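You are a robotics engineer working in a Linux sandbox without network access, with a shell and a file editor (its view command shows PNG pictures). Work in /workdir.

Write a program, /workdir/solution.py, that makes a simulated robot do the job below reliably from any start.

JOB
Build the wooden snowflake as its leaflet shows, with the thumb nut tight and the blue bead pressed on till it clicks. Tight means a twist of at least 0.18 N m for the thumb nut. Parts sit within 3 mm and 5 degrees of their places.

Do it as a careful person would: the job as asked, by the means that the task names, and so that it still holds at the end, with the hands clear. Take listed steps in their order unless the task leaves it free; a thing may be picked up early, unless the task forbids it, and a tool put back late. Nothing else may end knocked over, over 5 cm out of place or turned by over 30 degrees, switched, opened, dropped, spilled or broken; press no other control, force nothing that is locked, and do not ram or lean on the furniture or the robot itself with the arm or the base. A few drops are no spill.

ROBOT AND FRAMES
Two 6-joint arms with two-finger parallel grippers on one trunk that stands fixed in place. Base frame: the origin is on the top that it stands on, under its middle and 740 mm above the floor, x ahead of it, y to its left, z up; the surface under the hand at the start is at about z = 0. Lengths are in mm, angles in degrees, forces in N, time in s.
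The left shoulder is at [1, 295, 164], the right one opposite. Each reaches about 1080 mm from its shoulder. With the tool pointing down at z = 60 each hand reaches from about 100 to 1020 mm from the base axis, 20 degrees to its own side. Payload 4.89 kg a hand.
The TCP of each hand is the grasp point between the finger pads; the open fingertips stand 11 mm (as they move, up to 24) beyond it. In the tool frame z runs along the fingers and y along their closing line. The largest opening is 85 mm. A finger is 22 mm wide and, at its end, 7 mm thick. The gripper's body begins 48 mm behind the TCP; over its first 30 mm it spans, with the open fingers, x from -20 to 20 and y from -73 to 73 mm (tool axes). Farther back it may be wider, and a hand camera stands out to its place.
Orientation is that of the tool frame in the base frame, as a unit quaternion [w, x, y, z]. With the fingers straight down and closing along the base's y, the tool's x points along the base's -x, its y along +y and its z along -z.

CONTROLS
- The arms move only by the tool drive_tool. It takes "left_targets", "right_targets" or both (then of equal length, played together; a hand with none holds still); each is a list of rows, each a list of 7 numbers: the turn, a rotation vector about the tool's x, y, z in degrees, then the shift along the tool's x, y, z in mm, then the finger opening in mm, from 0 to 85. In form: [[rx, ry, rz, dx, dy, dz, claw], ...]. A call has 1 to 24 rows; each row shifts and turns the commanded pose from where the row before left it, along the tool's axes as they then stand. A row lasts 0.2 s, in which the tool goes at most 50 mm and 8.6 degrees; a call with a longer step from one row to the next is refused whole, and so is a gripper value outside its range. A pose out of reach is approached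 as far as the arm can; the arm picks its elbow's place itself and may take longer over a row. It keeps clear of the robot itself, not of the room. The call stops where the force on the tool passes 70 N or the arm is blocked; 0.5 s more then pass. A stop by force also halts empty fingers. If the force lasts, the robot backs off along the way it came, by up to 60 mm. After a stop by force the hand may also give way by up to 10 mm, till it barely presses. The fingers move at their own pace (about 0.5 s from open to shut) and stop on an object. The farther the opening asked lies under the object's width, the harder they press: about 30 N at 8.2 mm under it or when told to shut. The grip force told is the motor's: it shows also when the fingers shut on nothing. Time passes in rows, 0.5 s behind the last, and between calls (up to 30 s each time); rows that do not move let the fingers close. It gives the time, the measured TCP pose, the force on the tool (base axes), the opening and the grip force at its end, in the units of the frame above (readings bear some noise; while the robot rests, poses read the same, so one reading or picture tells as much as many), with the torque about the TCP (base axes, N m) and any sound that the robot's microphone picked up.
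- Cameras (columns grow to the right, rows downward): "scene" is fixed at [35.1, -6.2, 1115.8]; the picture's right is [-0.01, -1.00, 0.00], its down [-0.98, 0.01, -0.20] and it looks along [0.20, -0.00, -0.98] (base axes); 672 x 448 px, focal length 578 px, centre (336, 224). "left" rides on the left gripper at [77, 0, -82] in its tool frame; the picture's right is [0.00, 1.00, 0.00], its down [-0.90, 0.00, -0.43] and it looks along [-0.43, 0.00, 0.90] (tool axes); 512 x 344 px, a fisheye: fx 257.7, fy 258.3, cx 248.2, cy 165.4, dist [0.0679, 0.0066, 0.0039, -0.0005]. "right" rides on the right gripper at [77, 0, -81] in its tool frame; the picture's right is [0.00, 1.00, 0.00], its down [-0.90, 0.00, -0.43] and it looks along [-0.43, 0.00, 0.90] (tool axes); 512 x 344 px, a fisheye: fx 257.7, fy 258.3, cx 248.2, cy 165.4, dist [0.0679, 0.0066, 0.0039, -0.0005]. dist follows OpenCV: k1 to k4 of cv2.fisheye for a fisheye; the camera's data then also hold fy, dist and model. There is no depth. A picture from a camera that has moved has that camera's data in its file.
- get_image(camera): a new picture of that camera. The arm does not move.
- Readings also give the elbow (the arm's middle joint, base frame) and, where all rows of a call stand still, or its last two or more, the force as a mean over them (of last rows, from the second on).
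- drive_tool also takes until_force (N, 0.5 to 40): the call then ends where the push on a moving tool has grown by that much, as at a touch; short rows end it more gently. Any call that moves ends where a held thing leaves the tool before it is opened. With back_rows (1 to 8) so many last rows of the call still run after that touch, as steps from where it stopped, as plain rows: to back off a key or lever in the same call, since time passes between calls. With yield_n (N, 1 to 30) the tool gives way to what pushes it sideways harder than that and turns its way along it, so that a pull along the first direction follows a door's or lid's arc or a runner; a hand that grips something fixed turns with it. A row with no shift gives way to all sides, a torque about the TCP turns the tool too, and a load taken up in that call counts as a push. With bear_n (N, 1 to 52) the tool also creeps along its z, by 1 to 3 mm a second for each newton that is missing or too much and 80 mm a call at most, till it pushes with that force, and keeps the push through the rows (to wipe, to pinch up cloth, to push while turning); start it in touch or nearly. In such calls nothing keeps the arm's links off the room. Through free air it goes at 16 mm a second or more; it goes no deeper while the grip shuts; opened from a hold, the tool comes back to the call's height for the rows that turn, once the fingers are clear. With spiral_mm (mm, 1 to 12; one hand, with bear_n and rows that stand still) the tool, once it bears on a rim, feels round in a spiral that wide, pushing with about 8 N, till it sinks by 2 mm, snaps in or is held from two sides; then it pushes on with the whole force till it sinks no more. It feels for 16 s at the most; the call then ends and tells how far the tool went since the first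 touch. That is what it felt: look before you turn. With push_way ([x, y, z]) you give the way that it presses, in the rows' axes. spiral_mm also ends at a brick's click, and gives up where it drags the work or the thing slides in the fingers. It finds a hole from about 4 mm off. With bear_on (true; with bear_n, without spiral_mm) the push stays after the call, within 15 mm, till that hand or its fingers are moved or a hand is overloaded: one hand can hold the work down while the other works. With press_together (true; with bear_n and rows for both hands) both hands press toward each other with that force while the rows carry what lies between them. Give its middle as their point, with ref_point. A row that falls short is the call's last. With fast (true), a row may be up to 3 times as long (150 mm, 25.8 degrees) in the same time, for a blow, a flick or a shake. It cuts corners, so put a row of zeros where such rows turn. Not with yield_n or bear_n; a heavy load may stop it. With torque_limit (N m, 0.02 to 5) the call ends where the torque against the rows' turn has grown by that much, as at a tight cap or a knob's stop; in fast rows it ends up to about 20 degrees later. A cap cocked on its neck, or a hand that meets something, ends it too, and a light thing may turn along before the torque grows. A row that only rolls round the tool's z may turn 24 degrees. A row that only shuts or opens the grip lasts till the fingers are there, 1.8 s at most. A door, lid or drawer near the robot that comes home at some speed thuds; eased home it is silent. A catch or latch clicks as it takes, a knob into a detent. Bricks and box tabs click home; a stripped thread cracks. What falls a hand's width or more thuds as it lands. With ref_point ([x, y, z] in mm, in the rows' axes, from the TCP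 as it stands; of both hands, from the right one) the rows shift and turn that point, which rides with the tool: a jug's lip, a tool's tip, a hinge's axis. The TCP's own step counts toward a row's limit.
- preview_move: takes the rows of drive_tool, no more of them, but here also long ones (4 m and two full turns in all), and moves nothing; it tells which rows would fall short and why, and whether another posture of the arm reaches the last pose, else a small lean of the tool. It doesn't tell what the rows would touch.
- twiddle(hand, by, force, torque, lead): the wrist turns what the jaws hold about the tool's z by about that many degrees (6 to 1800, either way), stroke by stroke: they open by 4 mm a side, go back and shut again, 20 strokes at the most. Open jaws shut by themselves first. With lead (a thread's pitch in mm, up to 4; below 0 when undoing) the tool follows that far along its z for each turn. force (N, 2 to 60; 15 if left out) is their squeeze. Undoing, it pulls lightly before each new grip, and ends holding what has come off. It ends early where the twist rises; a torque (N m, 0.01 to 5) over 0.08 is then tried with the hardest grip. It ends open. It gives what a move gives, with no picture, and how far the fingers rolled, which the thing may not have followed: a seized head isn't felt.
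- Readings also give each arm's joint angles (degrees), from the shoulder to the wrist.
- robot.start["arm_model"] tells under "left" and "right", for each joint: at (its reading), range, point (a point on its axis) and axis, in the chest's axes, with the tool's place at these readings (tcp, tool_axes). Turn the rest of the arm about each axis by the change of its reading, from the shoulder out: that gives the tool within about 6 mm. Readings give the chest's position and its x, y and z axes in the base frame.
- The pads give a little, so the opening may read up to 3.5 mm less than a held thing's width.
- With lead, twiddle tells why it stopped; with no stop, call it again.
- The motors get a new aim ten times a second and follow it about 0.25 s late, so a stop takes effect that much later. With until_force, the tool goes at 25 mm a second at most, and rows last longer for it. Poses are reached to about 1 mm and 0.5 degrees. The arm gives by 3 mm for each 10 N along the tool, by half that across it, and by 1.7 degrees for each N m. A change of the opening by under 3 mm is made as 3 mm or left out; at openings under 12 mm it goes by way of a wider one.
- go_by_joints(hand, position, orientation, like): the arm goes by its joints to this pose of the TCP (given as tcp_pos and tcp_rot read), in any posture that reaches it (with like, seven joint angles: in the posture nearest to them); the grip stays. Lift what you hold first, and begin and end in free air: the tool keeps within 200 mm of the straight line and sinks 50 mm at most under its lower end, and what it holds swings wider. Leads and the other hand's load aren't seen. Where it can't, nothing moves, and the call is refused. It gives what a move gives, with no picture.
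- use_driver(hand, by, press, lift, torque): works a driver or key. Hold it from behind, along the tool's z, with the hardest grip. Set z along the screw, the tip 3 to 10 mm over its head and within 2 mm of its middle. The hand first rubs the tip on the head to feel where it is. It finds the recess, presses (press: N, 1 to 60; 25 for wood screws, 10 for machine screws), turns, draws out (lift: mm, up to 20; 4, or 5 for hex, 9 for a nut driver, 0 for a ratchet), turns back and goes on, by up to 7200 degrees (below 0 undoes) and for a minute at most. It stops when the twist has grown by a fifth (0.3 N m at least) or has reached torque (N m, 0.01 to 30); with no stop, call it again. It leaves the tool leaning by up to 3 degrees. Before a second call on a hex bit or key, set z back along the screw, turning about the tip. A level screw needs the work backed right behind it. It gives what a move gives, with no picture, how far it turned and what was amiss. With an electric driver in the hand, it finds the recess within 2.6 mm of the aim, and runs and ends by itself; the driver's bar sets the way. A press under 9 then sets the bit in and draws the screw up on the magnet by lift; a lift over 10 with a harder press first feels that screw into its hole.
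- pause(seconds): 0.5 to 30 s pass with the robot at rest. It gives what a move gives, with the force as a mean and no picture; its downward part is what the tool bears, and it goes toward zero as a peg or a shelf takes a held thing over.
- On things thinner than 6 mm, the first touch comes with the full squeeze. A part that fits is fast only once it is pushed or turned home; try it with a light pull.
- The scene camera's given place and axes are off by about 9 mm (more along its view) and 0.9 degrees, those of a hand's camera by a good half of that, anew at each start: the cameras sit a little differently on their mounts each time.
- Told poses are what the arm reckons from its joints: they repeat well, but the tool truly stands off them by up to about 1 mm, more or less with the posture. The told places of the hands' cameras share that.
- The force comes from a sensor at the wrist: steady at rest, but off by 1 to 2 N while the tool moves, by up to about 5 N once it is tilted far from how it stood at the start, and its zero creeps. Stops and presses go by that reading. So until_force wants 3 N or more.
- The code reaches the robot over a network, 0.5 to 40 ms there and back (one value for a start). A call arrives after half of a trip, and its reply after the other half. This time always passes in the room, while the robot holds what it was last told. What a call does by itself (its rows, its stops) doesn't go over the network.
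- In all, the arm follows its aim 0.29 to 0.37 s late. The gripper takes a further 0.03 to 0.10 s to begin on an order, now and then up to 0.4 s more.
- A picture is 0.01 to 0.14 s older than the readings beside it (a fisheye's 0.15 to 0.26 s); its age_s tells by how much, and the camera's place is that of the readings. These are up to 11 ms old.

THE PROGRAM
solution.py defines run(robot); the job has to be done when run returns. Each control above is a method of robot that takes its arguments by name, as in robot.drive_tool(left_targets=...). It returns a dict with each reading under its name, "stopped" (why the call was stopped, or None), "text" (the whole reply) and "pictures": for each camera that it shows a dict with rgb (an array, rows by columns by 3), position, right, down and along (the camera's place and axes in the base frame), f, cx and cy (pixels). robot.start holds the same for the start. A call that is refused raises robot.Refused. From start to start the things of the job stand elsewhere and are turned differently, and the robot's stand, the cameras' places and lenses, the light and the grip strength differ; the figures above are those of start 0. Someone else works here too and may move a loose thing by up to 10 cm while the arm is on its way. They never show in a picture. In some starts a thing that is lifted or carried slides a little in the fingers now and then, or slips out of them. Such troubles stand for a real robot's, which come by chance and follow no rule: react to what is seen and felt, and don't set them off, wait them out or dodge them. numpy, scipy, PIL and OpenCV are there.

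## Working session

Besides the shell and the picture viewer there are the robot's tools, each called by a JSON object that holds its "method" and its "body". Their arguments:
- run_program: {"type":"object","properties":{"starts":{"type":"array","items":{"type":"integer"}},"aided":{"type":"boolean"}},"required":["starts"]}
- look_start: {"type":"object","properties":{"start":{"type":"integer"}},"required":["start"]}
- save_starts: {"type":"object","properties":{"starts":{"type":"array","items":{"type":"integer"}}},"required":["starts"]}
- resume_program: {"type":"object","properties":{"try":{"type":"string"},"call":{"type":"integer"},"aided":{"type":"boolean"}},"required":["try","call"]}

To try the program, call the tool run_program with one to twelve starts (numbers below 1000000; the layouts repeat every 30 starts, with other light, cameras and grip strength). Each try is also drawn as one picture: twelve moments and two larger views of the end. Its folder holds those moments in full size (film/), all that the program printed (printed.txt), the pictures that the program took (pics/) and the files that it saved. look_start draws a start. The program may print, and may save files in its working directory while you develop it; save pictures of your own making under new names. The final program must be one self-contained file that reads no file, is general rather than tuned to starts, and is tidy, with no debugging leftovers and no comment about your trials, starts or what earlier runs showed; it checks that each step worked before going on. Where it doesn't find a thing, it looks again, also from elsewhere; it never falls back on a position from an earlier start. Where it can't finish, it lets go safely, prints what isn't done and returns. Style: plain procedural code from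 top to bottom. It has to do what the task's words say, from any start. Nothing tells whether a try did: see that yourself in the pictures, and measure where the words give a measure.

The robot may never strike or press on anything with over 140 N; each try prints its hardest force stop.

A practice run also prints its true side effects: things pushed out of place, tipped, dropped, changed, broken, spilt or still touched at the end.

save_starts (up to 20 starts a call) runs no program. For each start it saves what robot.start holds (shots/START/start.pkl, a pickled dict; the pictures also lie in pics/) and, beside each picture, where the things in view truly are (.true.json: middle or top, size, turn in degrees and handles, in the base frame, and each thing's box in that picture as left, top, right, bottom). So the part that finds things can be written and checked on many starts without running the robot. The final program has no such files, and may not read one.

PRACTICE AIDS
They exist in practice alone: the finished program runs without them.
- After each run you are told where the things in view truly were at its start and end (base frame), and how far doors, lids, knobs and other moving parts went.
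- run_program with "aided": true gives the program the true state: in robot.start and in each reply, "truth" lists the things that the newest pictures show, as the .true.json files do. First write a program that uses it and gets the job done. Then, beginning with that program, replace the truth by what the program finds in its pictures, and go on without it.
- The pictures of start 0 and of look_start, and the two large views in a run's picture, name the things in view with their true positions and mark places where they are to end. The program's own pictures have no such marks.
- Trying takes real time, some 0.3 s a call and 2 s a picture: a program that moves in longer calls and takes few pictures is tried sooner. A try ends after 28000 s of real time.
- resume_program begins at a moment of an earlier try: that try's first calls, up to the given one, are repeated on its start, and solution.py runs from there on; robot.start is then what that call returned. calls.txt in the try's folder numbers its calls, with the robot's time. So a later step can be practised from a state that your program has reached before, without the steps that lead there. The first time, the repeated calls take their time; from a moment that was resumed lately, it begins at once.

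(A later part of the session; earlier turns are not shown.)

{"method": "run_program", "body": {"starts": [27,28,29,30,31,32,33,34,35,36,38,41]}}

```text
start 27: the program ran to its end; ended at 1077 s after 743 calls; force stops 0; side effects: none; picture: runs/036_start27/film.png
truly, at the start (base frame, mm): snowflake hub middle [237.0, -77.0, 25.0], turned 63.0 degrees; long snowflake arm middle [168.0, 114.0, 6.0], turned 83.0 degrees; short snowflake arm middle [396.0, -216.0, 6.0], turned 20.0 degrees; long snowflake arm middle [349.0, 127.0, 6.0], turned -45.0 degrees; short snowflake arm middle [502.0, -176.0, 6.0], turned 83.0 degrees; long snowflake arm middle [137.0, 256.0, 6.0], turned -163.0 degrees; short snowflake arm middle [351.0, -419.0, 6.0], turned -142.0 degrees; long snowflake arm middle [281.0, 322.0, 6.0], turned 6.0 degrees; short snowflake arm middle [231.0, -228.0, 6.0], turned 153.0 degrees; long snowflake arm middle [428.0, 230.0, 6.0], turned -9.0 degrees; short snowflake arm middle [387.0, 12.0, 6.0], turned -134.0 degrees; long snowflake arm middle [427.0, 339.0, 6.0], turned -23.0 degrees; short snowflake arm middle [277.0, -292.0, 6.0], turned -177.0 degrees; long snowflake arm middle [262.0, 465.0, 6.0], turned -169.0 degrees; short snowflake arm middle [180.0, -385.0, 6.0], turned 60.0 degrees; long snowflake arm middle [488.0, 428.0, 6.0], turned 11.0 degrees
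truly, at the end (base frame, mm): snowflake hub middle [276.0, -49.0, 25.0], turned 60.0 degrees; long snowflake arm middle [322.0, 33.0, 6.0], turned 62.0 degrees; short snowflake arm middle [212.0, -100.0, 6.0], turned -142.0 degrees; long snowflake arm middle [358.0, -94.0, 6.0], turned -28.0 degrees; short snowflake arm middle [285.0, 33.0, 6.0], turned 85.0 degrees; long snowflake arm middle [193.0, -2.0, 6.0], turned 150.0 degrees; short snowflake arm middle [327.0, -113.0, 6.0], turned -50.0 degrees; long snowflake arm middle [230.0, -132.0, 6.0], turned -120.0 degrees; short snowflake arm middle [340.0, 2.0, 6.0], turned 40.0 degrees; long snowflake arm middle [366.0, -23.0, 6.0], turned 17.0 degrees; short snowflake arm middle [266.0, -131.0, 6.0], turned -96.0 degrees; long snowflake arm middle [302.0, -139.0, 6.0], turned -73.0 degrees; short snowflake arm middle [194.0, -39.0, 6.0], turned 172.0 degrees; long snowflake arm middle [250.0, 42.0, 6.0], turned 106.0 degrees; short snowflake arm middle [225.0, 15.0, 6.0], turned 129.0 degrees; long snowflake arm middle [185.0, -74.0, 6.0], turned -165.0 degrees
[97] fit_arm: the fingers missed the long part
[104] fit_arm: the long part is not where it was
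[403] fit_arm: no long arm can be reached
[1074] The snowflake is built.

start 28: the program ran to its end; ended at 1226 s after 805 calls; force stops 0; side effects: none; picture: runs/036_start28/film.png
truly, at the start (base frame, mm): snowflake hub middle [373.0, -33.0, 25.0], turned 21.0 degrees; long snowflake arm middle [211.0, 183.0, 6.0], turned 2.0 degrees; short snowflake arm middle [188.0, -131.0, 6.0], turned 11.0 degrees; long snowflake arm middle [108.0, 253.0, 6.0], turned -12.0 degrees; short snowflake arm middle [189.0, -360.0, 6.0], turned -57.0 degrees; long snowflake arm middle [237.0, 354.0, 6.0], turned 17.0 degrees; short snowflake arm middle [94.0, -171.0, 6.0], turned -142.0 degrees; long snowflake arm middle [255.0, 446.0, 6.0], turned -4.0 degrees; short snowflake arm middle [156.0, -243.0, 6.0], turned -175.0 degrees; long snowflake arm middle [192.0, 80.0, 6.0], turned -23.0 degrees; short snowflake arm middle [143.0, -82.0, 6.0], turned 172.0 degrees; long snowflake arm middle [342.0, 242.0, 6.0], turned -3.0 degrees; short snowflake arm middle [436.0, -472.0, 6.0], turned 35.0 degrees; long snowflake arm middle [381.0, 357.0, 6.0], turned 4.0 degrees; short snowflake arm middle [268.0, -263.0, 6.0], turned 22.0 degrees; long snowflake arm middle [389.0, 122.0, 6.0], turned 53.0 degrees
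truly, at the end (base frame, mm): snowflake hub middle [332.0, 25.0, 25.0], turned 17.0 degrees; long snowflake arm middle [359.0, -64.0, 6.0], turned -73.0 degrees; short snowflake arm middle [413.0, 18.0, 6.0], turned -5.0 degrees; long snowflake arm middle [249.0, 70.0, 6.0], turned 152.0 degrees; short snowflake arm middle [384.0, -38.0, 6.0], turned -51.0 degrees; long snowflake arm middle [242.0, -1.0, 6.0], turned -165.0 degrees; short snowflake arm middle [323.0, -57.0, 6.0], turned -97.0 degrees; long snowflake arm middle [304.0, 116.0, 6.0], turned 107.0 degrees; short snowflake arm middle [339.0, 107.0, 6.0], turned 86.0 degrees; long snowflake arm middle [287.0, -58.0, 6.0], turned -119.0 degrees; short snowflake arm middle [250.0, 33.0, 6.0], turned 175.0 degrees; long snowflake arm middle [421.0, 53.0, 6.0], turned 17.0 degrees; short snowflake arm middle [394.0, 78.0, 6.0], turned 40.0 degrees; long snowflake arm middle [414.0, -19.0, 6.0], turned -28.0 degrees; short snowflake arm middle [280.0, 88.0, 6.0], turned 129.0 degrees; long snowflake arm middle [376.0, 108.0, 6.0], turned 62.0 degrees
[1221] The snowflake is built.

start 29: the program ran to its end; ended at 1089 s after 703 calls; force stops 0; side effects: none; picture: runs/036_start29/film.png
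truly, at the start (base frame, mm): snowflake hub middle [412.0, 36.0, 25.0], turned 74.0 degrees; long snowflake arm middle [320.0, 228.0, 6.0], turned -2.0 degrees; short snowflake arm middle [266.0, -26.0, 6.0], turned 37.0 degrees; long snowflake arm middle [251.0, 293.0, 6.0], turned 11.0 degrees; short snowflake arm middle [237.0, -254.0, 6.0], turned -55.0 degrees; long snowflake arm middle [232.0, 361.0, 6.0], turned 0.0 degrees; short snowflake arm middle [438.0, -429.0, 6.0], turned 101.0 degrees; long snowflake arm middle [228.0, 435.0, 6.0], turned 4.0 degrees; short snowflake arm middle [356.0, -235.0, 6.0], turned -11.0 degrees; long snowflake arm middle [188.0, 113.0, 6.0], turned -159.0 degrees; short snowflake arm middle [572.0, -409.0, 6.0], turned -56.0 degrees; long snowflake arm middle [418.0, 301.0, 6.0], turned 3.0 degrees; short snowflake arm middle [248.0, -124.0, 6.0], turned 85.0 degrees; long snowflake arm middle [631.0, 347.0, 6.0], turned -172.0 degrees; short snowflake arm middle [341.0, -454.0, 6.0], turned -78.0 degrees; long snowflake arm middle [433.0, 172.0, 6.0], turned -1.0 degrees
truly, at the end (base frame, mm): snowflake hub middle [348.0, -1.0, 25.0], turned 70.0 degrees; long snowflake arm middle [433.0, 40.0, 6.0], turned 27.0 degrees; short snowflake arm middle [353.0, -82.0, 6.0], turned -86.0 degrees; long snowflake arm middle [317.0, -90.0, 6.0], turned -109.0 degrees; short snowflake arm middle [403.0, 61.0, 6.0], turned 50.0 degrees; long snowflake arm middle [379.0, 88.0, 6.0], turned 72.0 degrees; short snowflake arm middle [266.0, -6.0, 6.0], turned -175.0 degrees; long snowflake arm middle [263.0, -43.0, 6.0], turned -153.0 degrees; short snowflake arm middle [409.0, -55.0, 6.0], turned -41.0 degrees; long snowflake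 arm middle [258.0, 30.0, 6.0], turned 162.0 degrees; short snowflake arm middle [293.0, -62.0, 6.0], turned -131.0 degrees; long snowflake arm middle [436.0, -32.0, 6.0], turned -19.0 degrees; short snowflake arm middle [287.0, 54.0, 6.0], turned 139.0 degrees; long snowflake arm middle [388.0, -86.0, 6.0], turned -64.0 degrees; short snowflake arm middle [430.0, 4.0, 6.0], turned 5.0 degrees; long snowflake arm middle [307.0, 84.0, 6.0], turned 117.0 degrees
[193] fit_arm: the fingers missed the long part
[197] fit_arm: no room for this grip on the long part
[1059] press_bead: the bead has not clicked
[1084] The snowflake is built.

start 30: the program ran to its end; ended at 1159 s after 751 calls; force stops 0; side effects: none; picture: runs/036_start30/film.png
truly, at the start (base frame, mm): snowflake hub middle [204.0, 95.0, 25.0], turned 72.0 degrees; long snowflake arm middle [285.0, 280.0, 6.0], turned 3.0 degrees; short snowflake arm middle [126.0, -282.0, 6.0], turned 117.0 degrees; long snowflake arm middle [378.0, 181.0, 6.0], turned 25.0 degrees; short snowflake arm middle [439.0, -131.0, 6.0], turned -92.0 degrees; long snowflake arm middle [306.0, 422.0, 6.0], turned -63.0 degrees; short snowflake arm middle [241.0, -280.0, 6.0], turned -22.0 degrees; long snowflake arm middle [157.0, 316.0, 6.0], turned 109.0 degrees; short snowflake arm middle [339.0, -398.0, 6.0], turned 145.0 degrees; long snowflake arm middle [429.0, 273.0, 6.0], turned -7.0 degrees; short snowflake arm middle [348.0, -84.0, 6.0], turned 153.0 degrees; long snowflake arm middle [432.0, 337.0, 6.0], turned 5.0 degrees; short snowflake arm middle [394.0, 92.0, 6.0], turned 179.0 degrees; long snowflake arm middle [521.0, 399.0, 6.0], turned 1.0 degrees; short snowflake arm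 middle [312.0, -183.0, 6.0], turned 80.0 degrees; long snowflake arm middle [514.0, 476.0, 6.0], turned 16.0 degrees
truly, at the end (base frame, mm): snowflake hub middle [357.0, 100.0, 25.0], turned 70.0 degrees; long snowflake arm middle [389.0, 189.0, 6.0], turned 71.0 degrees; short snowflake arm middle [438.0, 103.0, 6.0], turned 4.0 degrees; long snowflake arm middle [397.0, 14.0, 6.0], turned -64.0 degrees; short snowflake arm middle [361.0, 17.0, 6.0], turned -86.0 degrees; long snowflake arm middle [317.0, 185.0, 6.0], turned 116.0 degrees; short snowflake arm middle [296.0, 155.0, 6.0], turned 139.0 degrees; long snowflake arm middle [269.0, 131.0, 6.0], turned 161.0 degrees; short snowflake arm middle [417.0, 45.0, 6.0], turned -41.0 degrees; long snowflake arm middle [443.0, 140.0, 6.0], turned 25.0 degrees; short snowflake arm middle [353.0, 181.0, 6.0], turned 94.0 degrees; long snowflake arm middle [445.0, 67.0, 6.0], turned -20.0 degrees; short snowflake arm middle [302.0, 39.0, 6.0], turned -131.0 degrees; long snowflake arm middle [324.0, 10.0, 6.0], turned -109.0 degrees; short snowflake arm middle [275.0, 95.0, 6.0], turned -175.0 degrees; long snowflake arm middle [272.0, 59.0, 6.0], turned -154.0 degrees
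[1155] The snowflake is built.

start 31: the program ran to its end; ended at 1089 s after 684 calls; force stops 0; side effects: none; picture: runs/036_start31/film.png
truly, at the start (base frame, mm): snowflake hub middle [290.0, -103.0, 25.0], turned 92.0 degrees; long snowflake arm middle [132.0, 15.0, 6.0], turned -40.0 degrees; short snowflake arm middle [281.0, -514.0, 6.0], turned 14.0 degrees; long snowflake arm middle [282.0, 35.0, 6.0], turned 20.0 degrees; short snowflake arm middle [186.0, -297.0, 6.0], turned 141.0 degrees; long snowflake arm middle [306.0, 205.0, 6.0], turned -11.0 degrees; short snowflake arm middle [283.0, -286.0, 6.0], turned 12.0 degrees; long snowflake arm middle [155.0, 207.0, 6.0], turned 109.0 degrees; short snowflake arm middle [347.0, -368.0, 6.0], turned 169.0 degrees; long snowflake arm middle [472.0, -266.0, 6.0], turned -64.0 degrees; short snowflake arm middle [445.0, -624.0, 6.0], turned -153.0 degrees; long snowflake arm middle [428.0, 66.0, 6.0], turned 4.0 degrees; short snowflake arm middle [168.0, -618.0, 6.0], turned 56.0 degrees; long snowflake arm middle [448.0, -45.0, 6.0], turned 60.0 degrees; short snowflake arm middle [262.0, -202.0, 6.0], turned 3.0 degrees; long snowflake arm middle [521.0, 182.0, 6.0], turned 126.0 degrees
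truly, at the end (base frame, mm): snowflake hub middle [294.0, -104.0, 25.0], turned 88.0 degrees; long snowflake arm middle [291.0, -199.0, 6.0], turned -91.0 degrees; short snowflake arm middle [217.0, -134.0, 6.0], turned -158.0 degrees; long snowflake arm middle [361.0, -39.0, 6.0], turned 44.0 degrees; short snowflake arm middle [368.0, -137.0, 6.0], turned -23.0 degrees; long snowflake arm middle [358.0, -172.0, 6.0], turned -46.0 degrees; short snowflake arm middle [326.0, -29.0, 6.0], turned 67.0 degrees; long snowflake arm middle [199.0, -103.0, 6.0], turned -180.0 degrees; short snowflake arm middle [263.0, -28.0, 6.0], turned 114.0 degrees; long snowflake arm middle [225.0, -169.0, 6.0], turned -136.0 degrees; short snowflake arm middle [323.0, -180.0, 6.0], turned -69.0 degrees; long snowflake arm middle [388.0, -107.0, 6.0], turned -1.0 degrees; short snowflake arm middle [369.0, -75.0, 6.0], turned 22.0 degrees; long snowflake arm middle [296.0, -9.0, 6.0], turned 89.0 degrees; short snowflake arm middle [260.0, -179.0, 6.0], turned -113.0 degrees; long snowflake arm middle [228.0, -37.0, 6.0], turned 135.0 degrees
[1084] The snowflake is built.

start 32: the program ran to its end; ended at 1136 s after 750 calls; force stops 0; side effects: none; picture: runs/036_start32/film.png
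truly, at the start (base frame, mm): snowflake hub middle [405.0, 18.0, 25.0], turned -79.0 degrees; long snowflake arm middle [204.0, 225.0, 6.0], turned 167.0 degrees; short snowflake arm middle [204.0, -125.0, 6.0], turned -17.0 degrees; long snowflake arm middle [204.0, 457.0, 6.0], turned -170.0 degrees; short snowflake arm middle [320.0, -476.0, 6.0], turned -47.0 degrees; long snowflake arm middle [200.0, 316.0, 6.0], turned 22.0 degrees; short snowflake arm middle [266.0, 52.0, 6.0], turned 136.0 degrees; long snowflake arm middle [444.0, 163.0, 6.0], turned 21.0 degrees; short snowflake arm middle [225.0, -361.0, 6.0], turned -62.0 degrees; long snowflake arm middle [164.0, 131.0, 6.0], turned -168.0 degrees; short snowflake arm middle [482.0, -384.0, 6.0], turned 158.0 degrees; long snowflake arm middle [491.0, 288.0, 6.0], turned -168.0 degrees; short snowflake arm middle [164.0, -209.0, 6.0], turned -156.0 degrees; long snowflake arm middle [501.0, 363.0, 6.0], turned 12.0 degrees; short snowflake arm middle [574.0, -332.0, 6.0], turned 171.0 degrees; long snowflake arm middle [525.0, 453.0, 6.0], turned 169.0 degrees
truly, at the end (base frame, mm): snowflake hub middle [378.0, 49.0, 25.0], turned -83.0 degrees; long snowflake arm middle [390.0, -44.0, 6.0], turned -82.0 degrees; short snowflake arm middle [418.0, -22.0, 6.0], turned -59.0 degrees; long snowflake arm middle [320.0, -27.0, 6.0], turned -127.0 degrees; short snowflake arm middle [456.0, 27.0, 6.0], turned -14.0 degrees; long snowflake arm middle [471.0, 61.0, 6.0], turned 8.0 degrees; short snowflake arm middle [298.0, 69.0, 6.0], turned 167.0 degrees; long snowflake arm middle [452.0, -9.0, 6.0], turned -37.0 degrees; short snowflake arm middle [448.0, 90.0, 6.0], turned 31.0 degrees; long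 snowflake arm middle [303.0, 106.0, 6.0], turned 143.0 degrees; short snowflake arm middle [306.0, 7.0, 6.0], turned -149.0 degrees; long snowflake arm middle [283.0, 36.0, 6.0], turned -172.0 degrees; short snowflake arm middle [398.0, 128.0, 6.0], turned 76.0 degrees; long snowflake arm middle [435.0, 123.0, 6.0], turned 53.0 degrees; short snowflake arm middle [356.0, -30.0, 6.0], turned -104.0 degrees; long snowflake arm middle [365.0, 142.0, 6.0], turned 98.0 degrees
[119] fit_arm: the fingers missed the short part
[125] fit_arm: the short part is not where it was
[662] fit_arm: the right hand was stopped: out of reach
[1132] The snowflake is built.

start 33: the program ran to its end; ended at 1098 s after 742 calls; force stops 0; side effects: none; picture: runs/036_start33/film.png
truly, at the start (base frame, mm): snowflake hub middle [324.0, 77.0, 25.0], turned 177.0 degrees; long snowflake arm middle [368.0, 215.0, 6.0], turned -7.0 degrees; short snowflake arm middle [279.0, -160.0, 6.0], turned 69.0 degrees; long snowflake arm middle [197.0, 342.0, 6.0], turned -12.0 degrees; short snowflake arm middle [272.0, -356.0, 6.0], turned -12.0 degrees; long snowflake arm middle [288.0, 415.0, 6.0], turned -3.0 degrees; short snowflake arm middle [523.0, -403.0, 6.0], turned -107.0 degrees; long snowflake arm middle [156.0, 205.0, 6.0], turned -80.0 degrees; short snowflake arm middle [378.0, -272.0, 6.0], turned -74.0 degrees; long snowflake arm middle [475.0, 215.0, 6.0], turned -102.0 degrees; short snowflake arm middle [193.0, 78.0, 6.0], turned -122.0 degrees; long snowflake arm middle [365.0, 289.0, 6.0], turned -7.0 degrees; short snowflake arm middle [361.0, -162.0, 6.0], turned -167.0 degrees; long snowflake arm middle [272.0, 483.0, 6.0], turned -171.0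 degrees; short snowflake arm middle [608.0, -324.0, 6.0], turned 148.0 degrees; long snowflake arm middle [556.0, 430.0, 6.0], turned -125.0 degrees
truly, at the end (base frame, mm): snowflake hub middle [325.0, 75.0, 25.0], turned 172.0 degrees; long snowflake arm middle [252.0, 17.0, 6.0], turned -141.0 degrees; short snowflake arm middle [365.0, 146.0, 6.0], turned 62.0 degrees; long snowflake arm middle [314.0, -18.0, 6.0], turned -96.0 degrees; short snowflake arm middle [396.0, 35.0, 6.0], turned -28.0 degrees; long snowflake arm middle [336.0, 169.0, 6.0], turned 84.0 degrees; short snowflake arm middle [254.0, 115.0, 6.0], turned 152.0 degrees; long snowflake arm middle [399.0, 133.0, 6.0], turned 39.0 degrees; short snowflake arm middle [347.0, -4.0, 6.0], turned -73.0 degrees; long snowflake arm middle [383.0, 1.0, 6.0], turned -51.0 degrees; short snowflake arm middle [303.0, 155.0, 6.0], turned 107.0 degrees; long snowflake arm middle [418.0, 64.0, 6.0], turned -6.0 degrees; short snowflake arm middle [285.0, 4.0, 6.0], turned -118.0 degrees; long snowflake arm middle [267.0, 149.0, 6.0], turned 128.0 degrees; short snowflake arm middle [246.0, 53.0, 6.0], turned -165.0 degrees; long snowflake arm middle [231.0, 86.0, 6.0], turned 174.0 degrees
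[138] fit_arm: the fingers missed the short part
[335] fit_arm: the long part slipped out
[1094] The snowflake is built.

start 34: the program ran to its end; ended at 1091 s after 715 calls; force stops 0; side effects: none; picture: runs/036_start34/film.png
truly, at the start (base frame, mm): snowflake hub middle [409.0, 58.0, 25.0], turned -174.0 degrees; long snowflake arm middle [121.0, 27.0, 6.0], turned 100.0 degrees; short snowflake arm middle [421.0, -373.0, 6.0], turned -35.0 degrees; long snowflake arm middle [266.0, 268.0, 6.0], turned 111.0 degrees; short snowflake arm middle [284.0, 100.0, 6.0], turned 138.0 degrees; long snowflake arm middle [223.0, 456.0, 6.0], turned 2.0 degrees; short snowflake arm middle [271.0, -68.0, 6.0], turned 99.0 degrees; long snowflake arm middle [441.0, 588.0, 6.0], turned -93.0 degrees; short snowflake arm middle [365.0, -60.0, 6.0], turned -9.0 degrees; long snowflake arm middle [415.0, 223.0, 6.0], turned 72.0 degrees; short snowflake arm middle [280.0, 26.0, 6.0], turned -179.0 degrees; long snowflake arm middle [528.0, 339.0, 6.0], turned -22.0 degrees; short snowflake arm middle [247.0, -206.0, 6.0], turned 65.0 degrees; long snowflake arm middle [76.0, 263.0, 6.0], turned 121.0 degrees; short snowflake arm middle [524.0, -404.0, 6.0], turned 59.0 degrees; long snowflake arm middle [381.0, 466.0, 6.0], turned 34.0 degrees
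truly, at the end (base frame, mm): snowflake hub middle [328.0, 47.0, 25.0], turned -179.0 degrees; long snowflake arm middle [422.0, 50.0, 6.0], turned 3.0 degrees; short snowflake arm middle [362.0, -28.0, 6.0], turned -65.0 degrees; long snowflake arm middle [325.0, 140.0, 6.0], turned 93.0 degrees; short snowflake arm middle [253.0, 13.0, 6.0], turned -154.0 degrees; long snowflake arm middle [331.0, -48.0, 6.0], turned -87.0 degrees; short snowflake arm middle [402.0, 80.0, 6.0], turned 26.0 degrees; long snowflake arm middle [233.0, 44.0, 6.0], turned -177.0 degrees; short snowflake arm middle [404.0, 18.0, 6.0], turned -19.0 degrees; long snowflake arm middle [259.0, 111.0, 6.0], turned 138.0 degrees; short snowflake arm middle [252.0, 75.0, 6.0], turned 160.0 degrees; long snowflake arm middle [263.0, -22.0, 6.0], turned -133.0 degrees; short snowflake arm middle [294.0, 121.0, 6.0], turned 116.0 degrees; long snowflake arm middle [396.0, -17.0, 6.0], turned -42.0 degrees; short snowflake arm middle [356.0, 123.0, 6.0], turned 71.0 degrees; long snowflake arm middle [392.0, 115.0, 6.0], turned 48.0 degrees
[236] fit_arm: the fingers missed the long part
[278] fit_arm: the long part is not where it was
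[1086] The snowflake is built.

start 35: the program ran to its end; ended at 1556 s after 977 calls; force stops 0; side effects: none; picture: runs/036_start35/film.png
truly, at the start (base frame, mm): snowflake hub middle [409.0, 119.0, 25.0], turned -83.0 degrees; long snowflake arm middle [222.0, -51.0, 6.0], turned 62.0 degrees; short snowflake arm middle [336.0, -14.0, 6.0], turned -156.0 degrees; long snowflake arm middle [250.0, 234.0, 6.0], turned -173.0 degrees; short snowflake arm middle [485.0, -35.0, 6.0], turned 24.0 degrees; long snowflake arm middle [193.0, 324.0, 6.0], turned -31.0 degrees; short snowflake arm middle [374.0, -284.0, 6.0], turned -120.0 degrees; long snowflake arm middle [298.0, 448.0, 6.0], turned -12.0 degrees; short snowflake arm middle [275.0, -284.0, 6.0], turned -42.0 degrees; long snowflake arm middle [333.0, 310.0, 6.0], turned 166.0 degrees; short snowflake arm middle [34.0, -160.0, 6.0], turned -77.0 degrees; long snowflake arm middle [155.0, 70.0, 6.0], turned 176.0 degrees; short snowflake arm middle [322.0, -386.0, 6.0], turned 164.0 degrees; long snowflake arm middle [488.0, 353.0, 6.0], turned -174.0 degrees; short snowflake arm middle [603.0, -406.0, 6.0], turned 125.0 degrees; long snowflake arm middle [543.0, 438.0, 6.0], turned 8.0 degrees
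truly, at the end (base frame, mm): snowflake hub middle [373.0, 122.0, 25.0], turned -87.0 degrees; long snowflake arm middle [369.0, 216.0, 6.0], turned 92.0 degrees; short snowflake arm middle [346.0, 45.0, 6.0], turned -108.0 degrees; long snowflake arm middle [378.0, 29.0, 6.0], turned -86.0 degrees; short snowflake arm middle [450.0, 95.0, 6.0], turned -19.0 degrees; long snowflake arm middle [443.0, 60.0, 6.0], turned -42.0 degrees; short snowflake arm middle [300.0, 87.0, 6.0], turned -153.0 degrees; long snowflake arm middle [468.0, 127.0, 6.0], turned 3.0 degrees; short snowflake arm middle [448.0, 158.0, 6.0], turned 26.0 degrees; long snowflake arm middle [304.0, 185.0, 6.0], turned 138.0 degrees; short snowflake arm middle [338.0, 196.0, 6.0], turned 116.0 degrees; long snowflake arm middle [279.0, 117.0, 6.0], turned -177.0 degrees; short snowflake arm middle [296.0, 149.0, 6.0], turned 160.0 degrees; long snowflake arm middle [436.0, 193.0, 6.0], turned 49.0 degrees; short snowflake arm middle [400.0, 200.0, 6.0], turned 71.0 degrees; long snowflake arm middle [311.0, 52.0, 6.0], turned -131.0 degrees
[191] fit_arm: the part slipped out
[470] fit_arm: the short part slipped out
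[555] fit_arm: the part slipped out
[700] fit_arm: the short part slipped out
[877] fit_arm: the short part slipped out
[1552] The snowflake is built.

start 36: the program ran to its end; ended at 1114 s after 736 calls; force stops 0; side effects: none; picture: runs/036_start36/film.png
truly, at the start (base frame, mm): snowflake hub middle [430.0, 19.0, 25.0], turned -29.0 degrees; long snowflake arm middle [253.0, 235.0, 6.0], turned 0.0 degrees; short snowflake arm middle [289.0, -9.0, 6.0], turned -94.0 degrees; long snowflake arm middle [212.0, 307.0, 6.0], turned 179.0 degrees; short snowflake arm middle [183.0, -207.0, 6.0], turned 143.0 degrees; long snowflake arm middle [200.0, 374.0, 6.0], turned -8.0 degrees; short snowflake arm middle [331.0, -167.0, 6.0], turned 57.0 degrees; long snowflake arm middle [184.0, 100.0, 6.0], turned -92.0 degrees; short snowflake arm middle [405.0, -315.0, 6.0], turned 28.0 degrees; long snowflake arm middle [356.0, 196.0, 6.0], turned 99.0 degrees; short snowflake arm middle [425.0, -176.0, 6.0], turned 170.0 degrees; long snowflake arm middle [557.0, 332.0, 6.0], turned -152.0 degrees; short snowflake arm middle [271.0, -283.0, 6.0], turned 30.0 degrees; long snowflake arm middle [445.0, 191.0, 6.0], turned -113.0 degrees; short snowflake arm middle [576.0, -298.0, 6.0], turned 124.0 degrees; long snowflake arm middle [380.0, 413.0, 6.0], turned 107.0 degrees
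truly, at the end (base frame, mm): snowflake hub middle [374.0, 49.0, 25.0], turned -32.0 degrees; long snowflake arm middle [465.0, 71.0, 6.0], turned 14.0 degrees; short snowflake arm middle [362.0, -32.0, 6.0], turned -97.0 degrees; long snowflake arm middle [282.0, 26.0, 6.0], turned -165.0 degrees; short snowflake arm middle [292.0, 61.0, 6.0], turned 173.0 degrees; long snowflake arm middle [454.0, 0.0, 6.0], turned -30.0 degrees; short snowflake arm middle [386.0, 129.0, 6.0], turned 83.0 degrees; long snowflake arm middle [326.0, -32.0, 6.0], turned -120.0 degrees; short snowflake arm middle [454.0, 36.0, 6.0], turned -7.0 degrees; long snowflake arm middle [352.0, 140.0, 6.0], turned 104.0 degrees; short snowflake arm middle [307.0, -1.0, 6.0], turned -142.0 degrees; long snowflake arm middle [293.0, 97.0, 6.0], turned 150.0 degrees; short snowflake arm middle [325.0, 115.0, 6.0], turned 128.0 degrees; long snowflake arm middle [396.0, -42.0, 6.0], turned -75.0 degrees; short snowflake arm middle [440.0, 97.0, 6.0], turned 37.0 degrees; long snowflake arm middle [423.0, 129.0, 6.0], turned 59.0 degrees
[114] fit_arm: the fingers missed the short part
[128] fit_arm: the part slipped out
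[148] fit_arm: the short part is not where it was
[512] fit_arm: the arm did not drop into its pocket
[559] fit_arm: the arm has shifted in the fingers
[1109] The snowflake is built.

start 38: the program ran to its end; ended at 1023 s after 726 calls; force stops 0; side effects: none; picture: runs/036_start38/film.png
truly, at the start (base frame, mm): snowflake hub middle [236.0, -54.0, 25.0], turned 93.0 degrees; long snowflake arm middle [316.0, 158.0, 6.0], turned 136.0 degrees; short snowflake arm middle [340.0, -309.0, 6.0], turned 104.0 degrees; long snowflake arm middle [210.0, 277.0, 6.0], turned -11.0 degrees; short snowflake arm middle [430.0, -243.0, 6.0], turned 69.0 degrees; long snowflake arm middle [265.0, 353.0, 6.0], turned 6.0 degrees; short snowflake arm middle [557.0, -476.0, 6.0], turned -97.0 degrees; long snowflake arm middle [201.0, 455.0, 6.0], turned -162.0 degrees; short snowflake arm middle [270.0, -180.0, 6.0], turned -43.0 degrees; long snowflake arm middle [540.0, 301.0, 6.0], turned 179.0 degrees; short snowflake arm middle [191.0, -446.0, 6.0], turned 128.0 degrees; long snowflake arm middle [454.0, 181.0, 6.0], turned -177.0 degrees; short snowflake arm middle [492.0, -142.0, 6.0], turned 94.0 degrees; long snowflake arm middle [434.0, 356.0, 6.0], turned 1.0 degrees; short snowflake arm middle [470.0, -430.0, 6.0], turned 103.0 degrees; long snowflake arm middle [589.0, 399.0, 6.0], turned 142.0 degrees
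truly, at the end (base frame, mm): snowflake hub middle [253.0, -25.0, 25.0], turned 89.0 degrees; long snowflake arm middle [187.0, 43.0, 6.0], turned 135.0 degrees; short snowflake arm middle [328.0, -57.0, 6.0], turned -22.0 degrees; long snowflake arm middle [318.0, -92.0, 6.0], turned -45.0 degrees; short snowflake arm middle [285.0, 50.0, 6.0], turned 69.0 degrees; long snowflake arm middle [347.0, -26.0, 6.0], turned 0.0 degrees; short snowflake arm middle [220.0, -101.0, 6.0], turned -112.0 degrees; long snowflake arm middle [251.0, -120.0, 6.0], turned -90.0 degrees; short snowflake arm middle [329.0, 6.0, 6.0], turned 23.0 degrees; long snowflake arm middle [254.0, 69.0, 6.0], turned 90.0 degrees; short snowflake arm middle [178.0, 7.0, 6.0], turned 159.0 degrees; long snowflake arm middle [159.0, -24.0, 6.0], turned -180.0 degrees; short snowflake arm middle [222.0, 51.0, 6.0], turned 114.0 degrees; long snowflake arm middle [320.0, 41.0, 6.0], turned 45.0 degrees; short snowflake arm middle [176.0, -56.0, 6.0], turned -156.0 degrees; long snowflake arm middle [185.0, -91.0, 6.0], turned -135.0 degrees
[342] fit_arm: no long arm can be reached
[619] fit_arm: no short arm can be reached
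[624] fit_arm: no short arm can be reached
[628] fit_arm: no short arm can be reached
[1019] The snowflake is built.

start 41: the program ran to its end; ended at 1275 s after 724 calls; force stops 3, the hardest at 94 N; side effects: none; picture: runs/036_start41/film.png
truly, at the start (base frame, mm): snowflake hub middle [250.0, -90.0, 25.0], turned -43.0 degrees; long snowflake arm middle [311.0, 62.0, 6.0], turned -152.0 degrees; short snowflake arm middle [376.0, -363.0, 6.0], turned -137.0 degrees; long snowflake arm middle [212.0, 212.0, 6.0], turned 14.0 degrees; short snowflake arm middle [259.0, -535.0, 6.0], turned -28.0 degrees; long snowflake arm middle [177.0, 322.0, 6.0], turned 165.0 degrees; short snowflake arm middle [436.0, -489.0, 6.0], turned 163.0 degrees; long snowflake arm middle [455.0, 93.0, 6.0], turned 144.0 degrees; short snowflake arm middle [245.0, -292.0, 6.0], turned -165.0 degrees; long snowflake arm middle [429.0, -60.0, 6.0], turned 171.0 degrees; short snowflake arm middle [433.0, -592.0, 6.0], turned 62.0 degrees; long snowflake arm middle [438.0, 187.0, 6.0], turned -9.0 degrees; short snowflake arm middle [592.0, -390.0, 6.0], turned 67.0 degrees; long snowflake arm middle [505.0, 266.0, 6.0], turned 11.0 degrees; short snowflake arm middle [297.0, -228.0, 6.0], turned -12.0 degrees; long snowflake arm middle [633.0, 351.0, 6.0], turned 162.0 degrees
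truly, at the end (base frame, mm): snowflake hub middle [250.0, -90.0, 25.0], turned -44.0 degrees; long snowflake arm middle [156.0, -93.0, 6.0], turned -178.0 degrees; short snowflake arm middle [283.0, -165.0, 6.0], turned -66.0 degrees; long snowflake arm middle [344.0, -86.0, 6.0], turned 3.0 degrees; short snowflake arm middle [174.0, -60.0, 6.0], turned 159.0 degrees; long snowflake arm middle [318.0, -154.0, 6.0], turned -42.0 degrees; short snowflake arm middle [326.0, -120.0, 6.0], turned -21.0 degrees; long snowflake arm middle [247.0, 4.0, 6.0], turned 92.0 degrees; short snowflake arm middle [245.0, -292.0, 6.0], turned -165.0 degrees; long snowflake arm middle [186.0, -159.0, 6.0], turned -133.0 degrees; short snowflake arm middle [175.0, -124.0, 6.0], turned -156.0 degrees; long snowflake arm middle [253.0, -184.0, 6.0], turned -87.0 degrees; short snowflake arm middle [221.0, -166.0, 6.0], turned -111.0 degrees; long snowflake arm middle [314.0, -22.0, 6.0], turned 47.0 degrees; short snowflake arm middle [324.0, -57.0, 6.0], turned 25.0 degrees; long snowflake arm middle [182.0, -26.0, 6.0], turned 137.0 degrees
[256] fit_arm: the long part is not where it was
[308] fit_arm: the arm did not drop into its pocket
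[699] fit_arm: the part slipped out
[713] fit_arm: the short part is not where it was
[801] fit_arm: the right hand was stopped: stopped in row 6 (right hand): the force on the tool passed its limit at 94 N (the readings are from after the stop); the commanded pose is now the measured one
[868] fit_arm: not found: short
[984] fit_arm: the left hand was stopped: stopped in row 7 (left hand): the force on the tool passed its limit at 70 N (the readings are from after the stop); the commanded pose is now the measured one
[1001] fit_arm: not found: short
[1131] fit_arm: not found: short
[1271] fit_arm: the left hand was stopped: stopped in row 9 (left hand): the force on the tool passed its limit at 70 N (the readings are from after the stop); the commanded pose is now the measured one
[1271] Stopping, because fit_arm does not succeed. Not done: short arms, cover, thumb nut, bead, last check.
```

```bash
cd /workdir; awk -F'[][]' '$2>=685' runs/036_start41/log.txt | cut -c1-300 | head -90
```

```text
[689] obs 70 right [ 343. -260.  180.] seen ss list bchnsss
[697] took right short [ 345.6  -314.96  -83.25] cost 0 w 19.6 29.7 [29.92  0.03 26.3 ]
[697] plan right 4 [[348.0, -346.0, 57.0], [495.0, 54.0, 56.0], [307.0, 76.0, 56.0], [299.0, 41.0, 56.0]]
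[699]   drive right [ 382.9 -249.1   56.6] [-0.3 -0.4  0.3] ['stopped in row 7 (right hand): the held thing left the tool; the commanded pose is now the measured one']
[699] !! fit_arm: the part slipped out
[709] obs 71 right [473.  16. 175.] seen  list bchnss
[713] obs 72 right [596. -21. 218.] seen nb list bchns
[713] !! fit_arm: the short part is not where it was
[725] obs 73 left [579.  71. 212.] seen n list bchns
[735] obs 74 left [506. -40. 212.] seen b list bchns
[735] FACES [73, 74] [542.31  15.76   0.  ] []
[735] BARS [73, 74] [542.31  15.76   0.  ] []
[742] obs 75 left [335. -31. 286.] seen scn list bchns
[746] obs 76 left [469. 170. 338.] seen nb list bchns
[756] obs 77 right [614. -51. 215.] seen n list bchns
[756] plan right 3 [[562.0, 6.0, 138.0], [548.0, 21.0, 163.0], [574.0, -1.0, 138.0]]
[765] obs 78 right [509.  39. 214.] seen n list bchns
[765] FACES [77, 78] [567.14   1.77   0.  ] []
[765] BARS [77, 78] [567.14   1.77   0.  ] []
[777] obs 79 left [341. 630. 279.] seen  list bchns
[781] obs 80 left [244. 706. 328.] seen  list bchns
[790] obs 81 right [619.   7. 214.] seen nb list bchns
[797] obs 82 right [556. 132. 218.] seen nb list bchns
[797] FACES [81, 82] [588.65  70.43   0.  ] []
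[797] BARS [81, 82] [588.65  70.43   0.  ] []
[801]   drive right [616.8 -94.9 154.5] [-1.4 -0.3  0.6] ['stops so far: 1, the hardest at 94 N', 'stopped in row 6 (right hand): the force on the tool passed its limit at 94 N (the readings are from after the stop); the commanded pose is now the measured one']
[801] !! fit_arm: the right hand was stopped: stopped in row 6 (right hand): the force on the tool passed its limit at 94 N (the readings are from after the stop); the commanded pose is now the measured one
[803]   drive right [ 368.5 -285.1  217.3] [ 0.  -0.6  0.4] ['stops so far: 1, the hardest at 94 N']
[804] obs 83 right [ 362. -213.  298.] seen sc list bchns
[807]   drive right [541.2 -60.1 137.3] [-0.5 -0.2  0.8] ['stops so far: 1, the hardest at 94 N']
[808] obs 84 right [524.  15. 214.] seen nb list bchns
[815]   drive right [534.4 -47.4 137.4] [-0.3 -0.8  0.3] ['stops so far: 1, the hardest at 94 N']
[816] obs 85 right [ 570. -116.  215.] seen nb list bchns
[816] FACES [84, 85] [539.61 -53.1    0.  ] []
[816] BARS [84, 85] [539.61 -53.1    0.  ] []
[821]   drive right [ 665.  -172.   206.2] [-0.5  1.1  0.5] ['stops so far: 1, the hardest at 94 N']
[822] obs 86 right [ 708. -185.  305.] seen  list bchns
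[829]   drive right [ 454.8 -562.8  421.1] [-0.6  0.   0.5] ['stops so far: 1, the hardest at 94 N']
[831]   drive left [634.9 546.2 238.4] [-0.5  0.  -0.3] ['stops so far: 1, the hardest at 94 N']
[832] obs 87 left [551. 510. 290.] seen  list bchns
[836]   drive left [628.1  12.  137.2] [0.5 1.4 0.5] ['stops so far: 1, the hardest at 94 N']
[837] obs 88 left [607. -55. 214.] seen b list bchns
[844]   drive left [624.7   0.7 137. ] [0.3 1.3 0.5] ['stops so far: 1, the hardest at 94 N']
[845] obs 89 left [664.  60. 213.] seen b list bchns
[845] FACES [88, 89] [626.67   6.86   0.  ] []
[845] BARS [88, 89] [626.67   6.86   0.  ] []
[856]   drive left [215.3 648.2 249.9] [0.4 0.9 0.8] ['stops so far: 1, the hardest at 94 N']
[857] obs 90 left [286. 605. 313.] seen  list bchns
[857] plan left 4 [[216.0, 648.0, 251.0], [243.0, 500.0, 243.0], [231.0, 403.0, 241.0], [151.0, 30.0, 218.0]]
[867]   drive left [151.7  28.8 217.1] [0.5 1.5 0.5] ['stops so far: 1, the hardest at 94 N']
[868] obs 91 left [226.  87. 263.] seen s list bchns
[868] !! fit_arm: not found: short
[871]   drive left [339.9  21.7 262.9] [ 0.4  1.  -0.1] ['stops so far: 1, the hardest at 94 N']
[872] obs 92 left [369.  57. 357.] seen nb list bchns
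[878]   drive left [424.6 629.7 420.1] [0.2 0.7 0.1] ['stops so far: 1, the hardest at 94 N']
[880]   drive right [ 529.4 -462.3  243. ] [-0.4  0.1  0.3] ['stops so far: 1, the hardest at 94 N']
[881] obs 93 right [ 497. -392.  319.] seen  list bchns
[885]   drive right [578.4  57.4 136.6] [-0.8 -0.6  0.9] ['stops so far: 1, the hardest at 94 N']
[886] obs 94 right [542. 125. 214.] seen nb list bchns
[892]   drive right [571.5  68.7 138.6] [-0.5 -0.2  0.9] ['stops so far: 1, the hardest at 94 N']
[893] obs 95 right [607.  -1. 216.] seen nb list bchns
[893] FACES [94, 95] [575.22  63.03   0.  ] []
[893] BARS [94, 95] [575.22  63.03   0.  ] []
[898]   drive right [ 276.9 -316.5  261.9] [-1.1  0.3  0.8] ['stops so far: 1, the hardest at 94 N']
[899] obs 96 right [ 308. -374.  350.] seen sc list bchns
[904]   drive right [ 455.5 -563.   420.6] [-0.8 -0.3  0.6] ['stops so far: 1, the hardest at 94 N']
[906]   drive left [501.4 447.  283.5] [-0.1  0.5  0.7] ['stops so far: 1, the hardest at 94 N']
[907] obs 97 left [466. 397. 368.] seen  list bchns
[912]   drive left [597.4 120.4 138.3] [0.4 1.5 0.7] ['stops so far: 1, the hardest at 94 N']
[913] obs 98 left [576.  53. 215.] seen  list bchns
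[920]   drive left [592.6 107.9 138. ] [-0.5  1.2  0.3] ['stops so far: 1, the hardest at 94 N']
[921] obs 99 left [632. 168. 215.] seen nb list bchns
[921] FACES [98, 99] [595.19 114.55   0.  ] []
[921] BARS [98, 99] [595.19 114.55   0.  ] []
[926]   drive left [298.6 350.6 162.4] [0.7 1.7 1.1] ['stops so far: 1, the hardest at 94 N']
[928] obs 100 left [291. 384. 261.] seen  list bchns
[932]   drive left [163.2  67.2 228.2] [0.2 2.3 1.1] ['stops so far: 1, the hardest at 94 N']
[932] obs 101 left [248. 102. 280.] seen  list bchns
[936]   drive left [577.8  11.3 136.8] [0.7 1.1 1. ] ['stops so far: 1, the hardest at 94 N']
[937] obs 102 left [617.  71. 213.] seen nb list bchns
[942]   drive left [585.   21.3 136.8] [0.  0.5 0.3] ['stops so far: 1, the hardest at 94 N']
[943] obs 103 left [533. -27. 213.] seen  list bchns
[943] FACES [102, 103] [579.93  15.9    0.  ] []
[943] BARS [102, 103] [579.93  15.9    0.  ] []
[950]   drive left [421.4 629.9 420.5] [0.6 1.3 0.8] ['stops so far: 1, the hardest at 94 N']
[953]   drive right [ 580.  -373.8  273.2] [-1.1 -0.6  0.4] ['stops so far: 1, the hardest at 94 N']
[954] obs 104 right [ 541. -440.  352.] seen scb list bchns
[957]   drive right [ 534.6 -517.2  299.3] [-0.7 -0.4  0.3] ['stops so far: 1, the hardest at 94 N']
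[958] obs 105 right [ 464. -487.  377.] seen c list bchns
[963]   drive right [617.3  60.2 136.3] [-0.2 -0.7  1.2] ['stops so far: 1, the hardest at 94 N']
```

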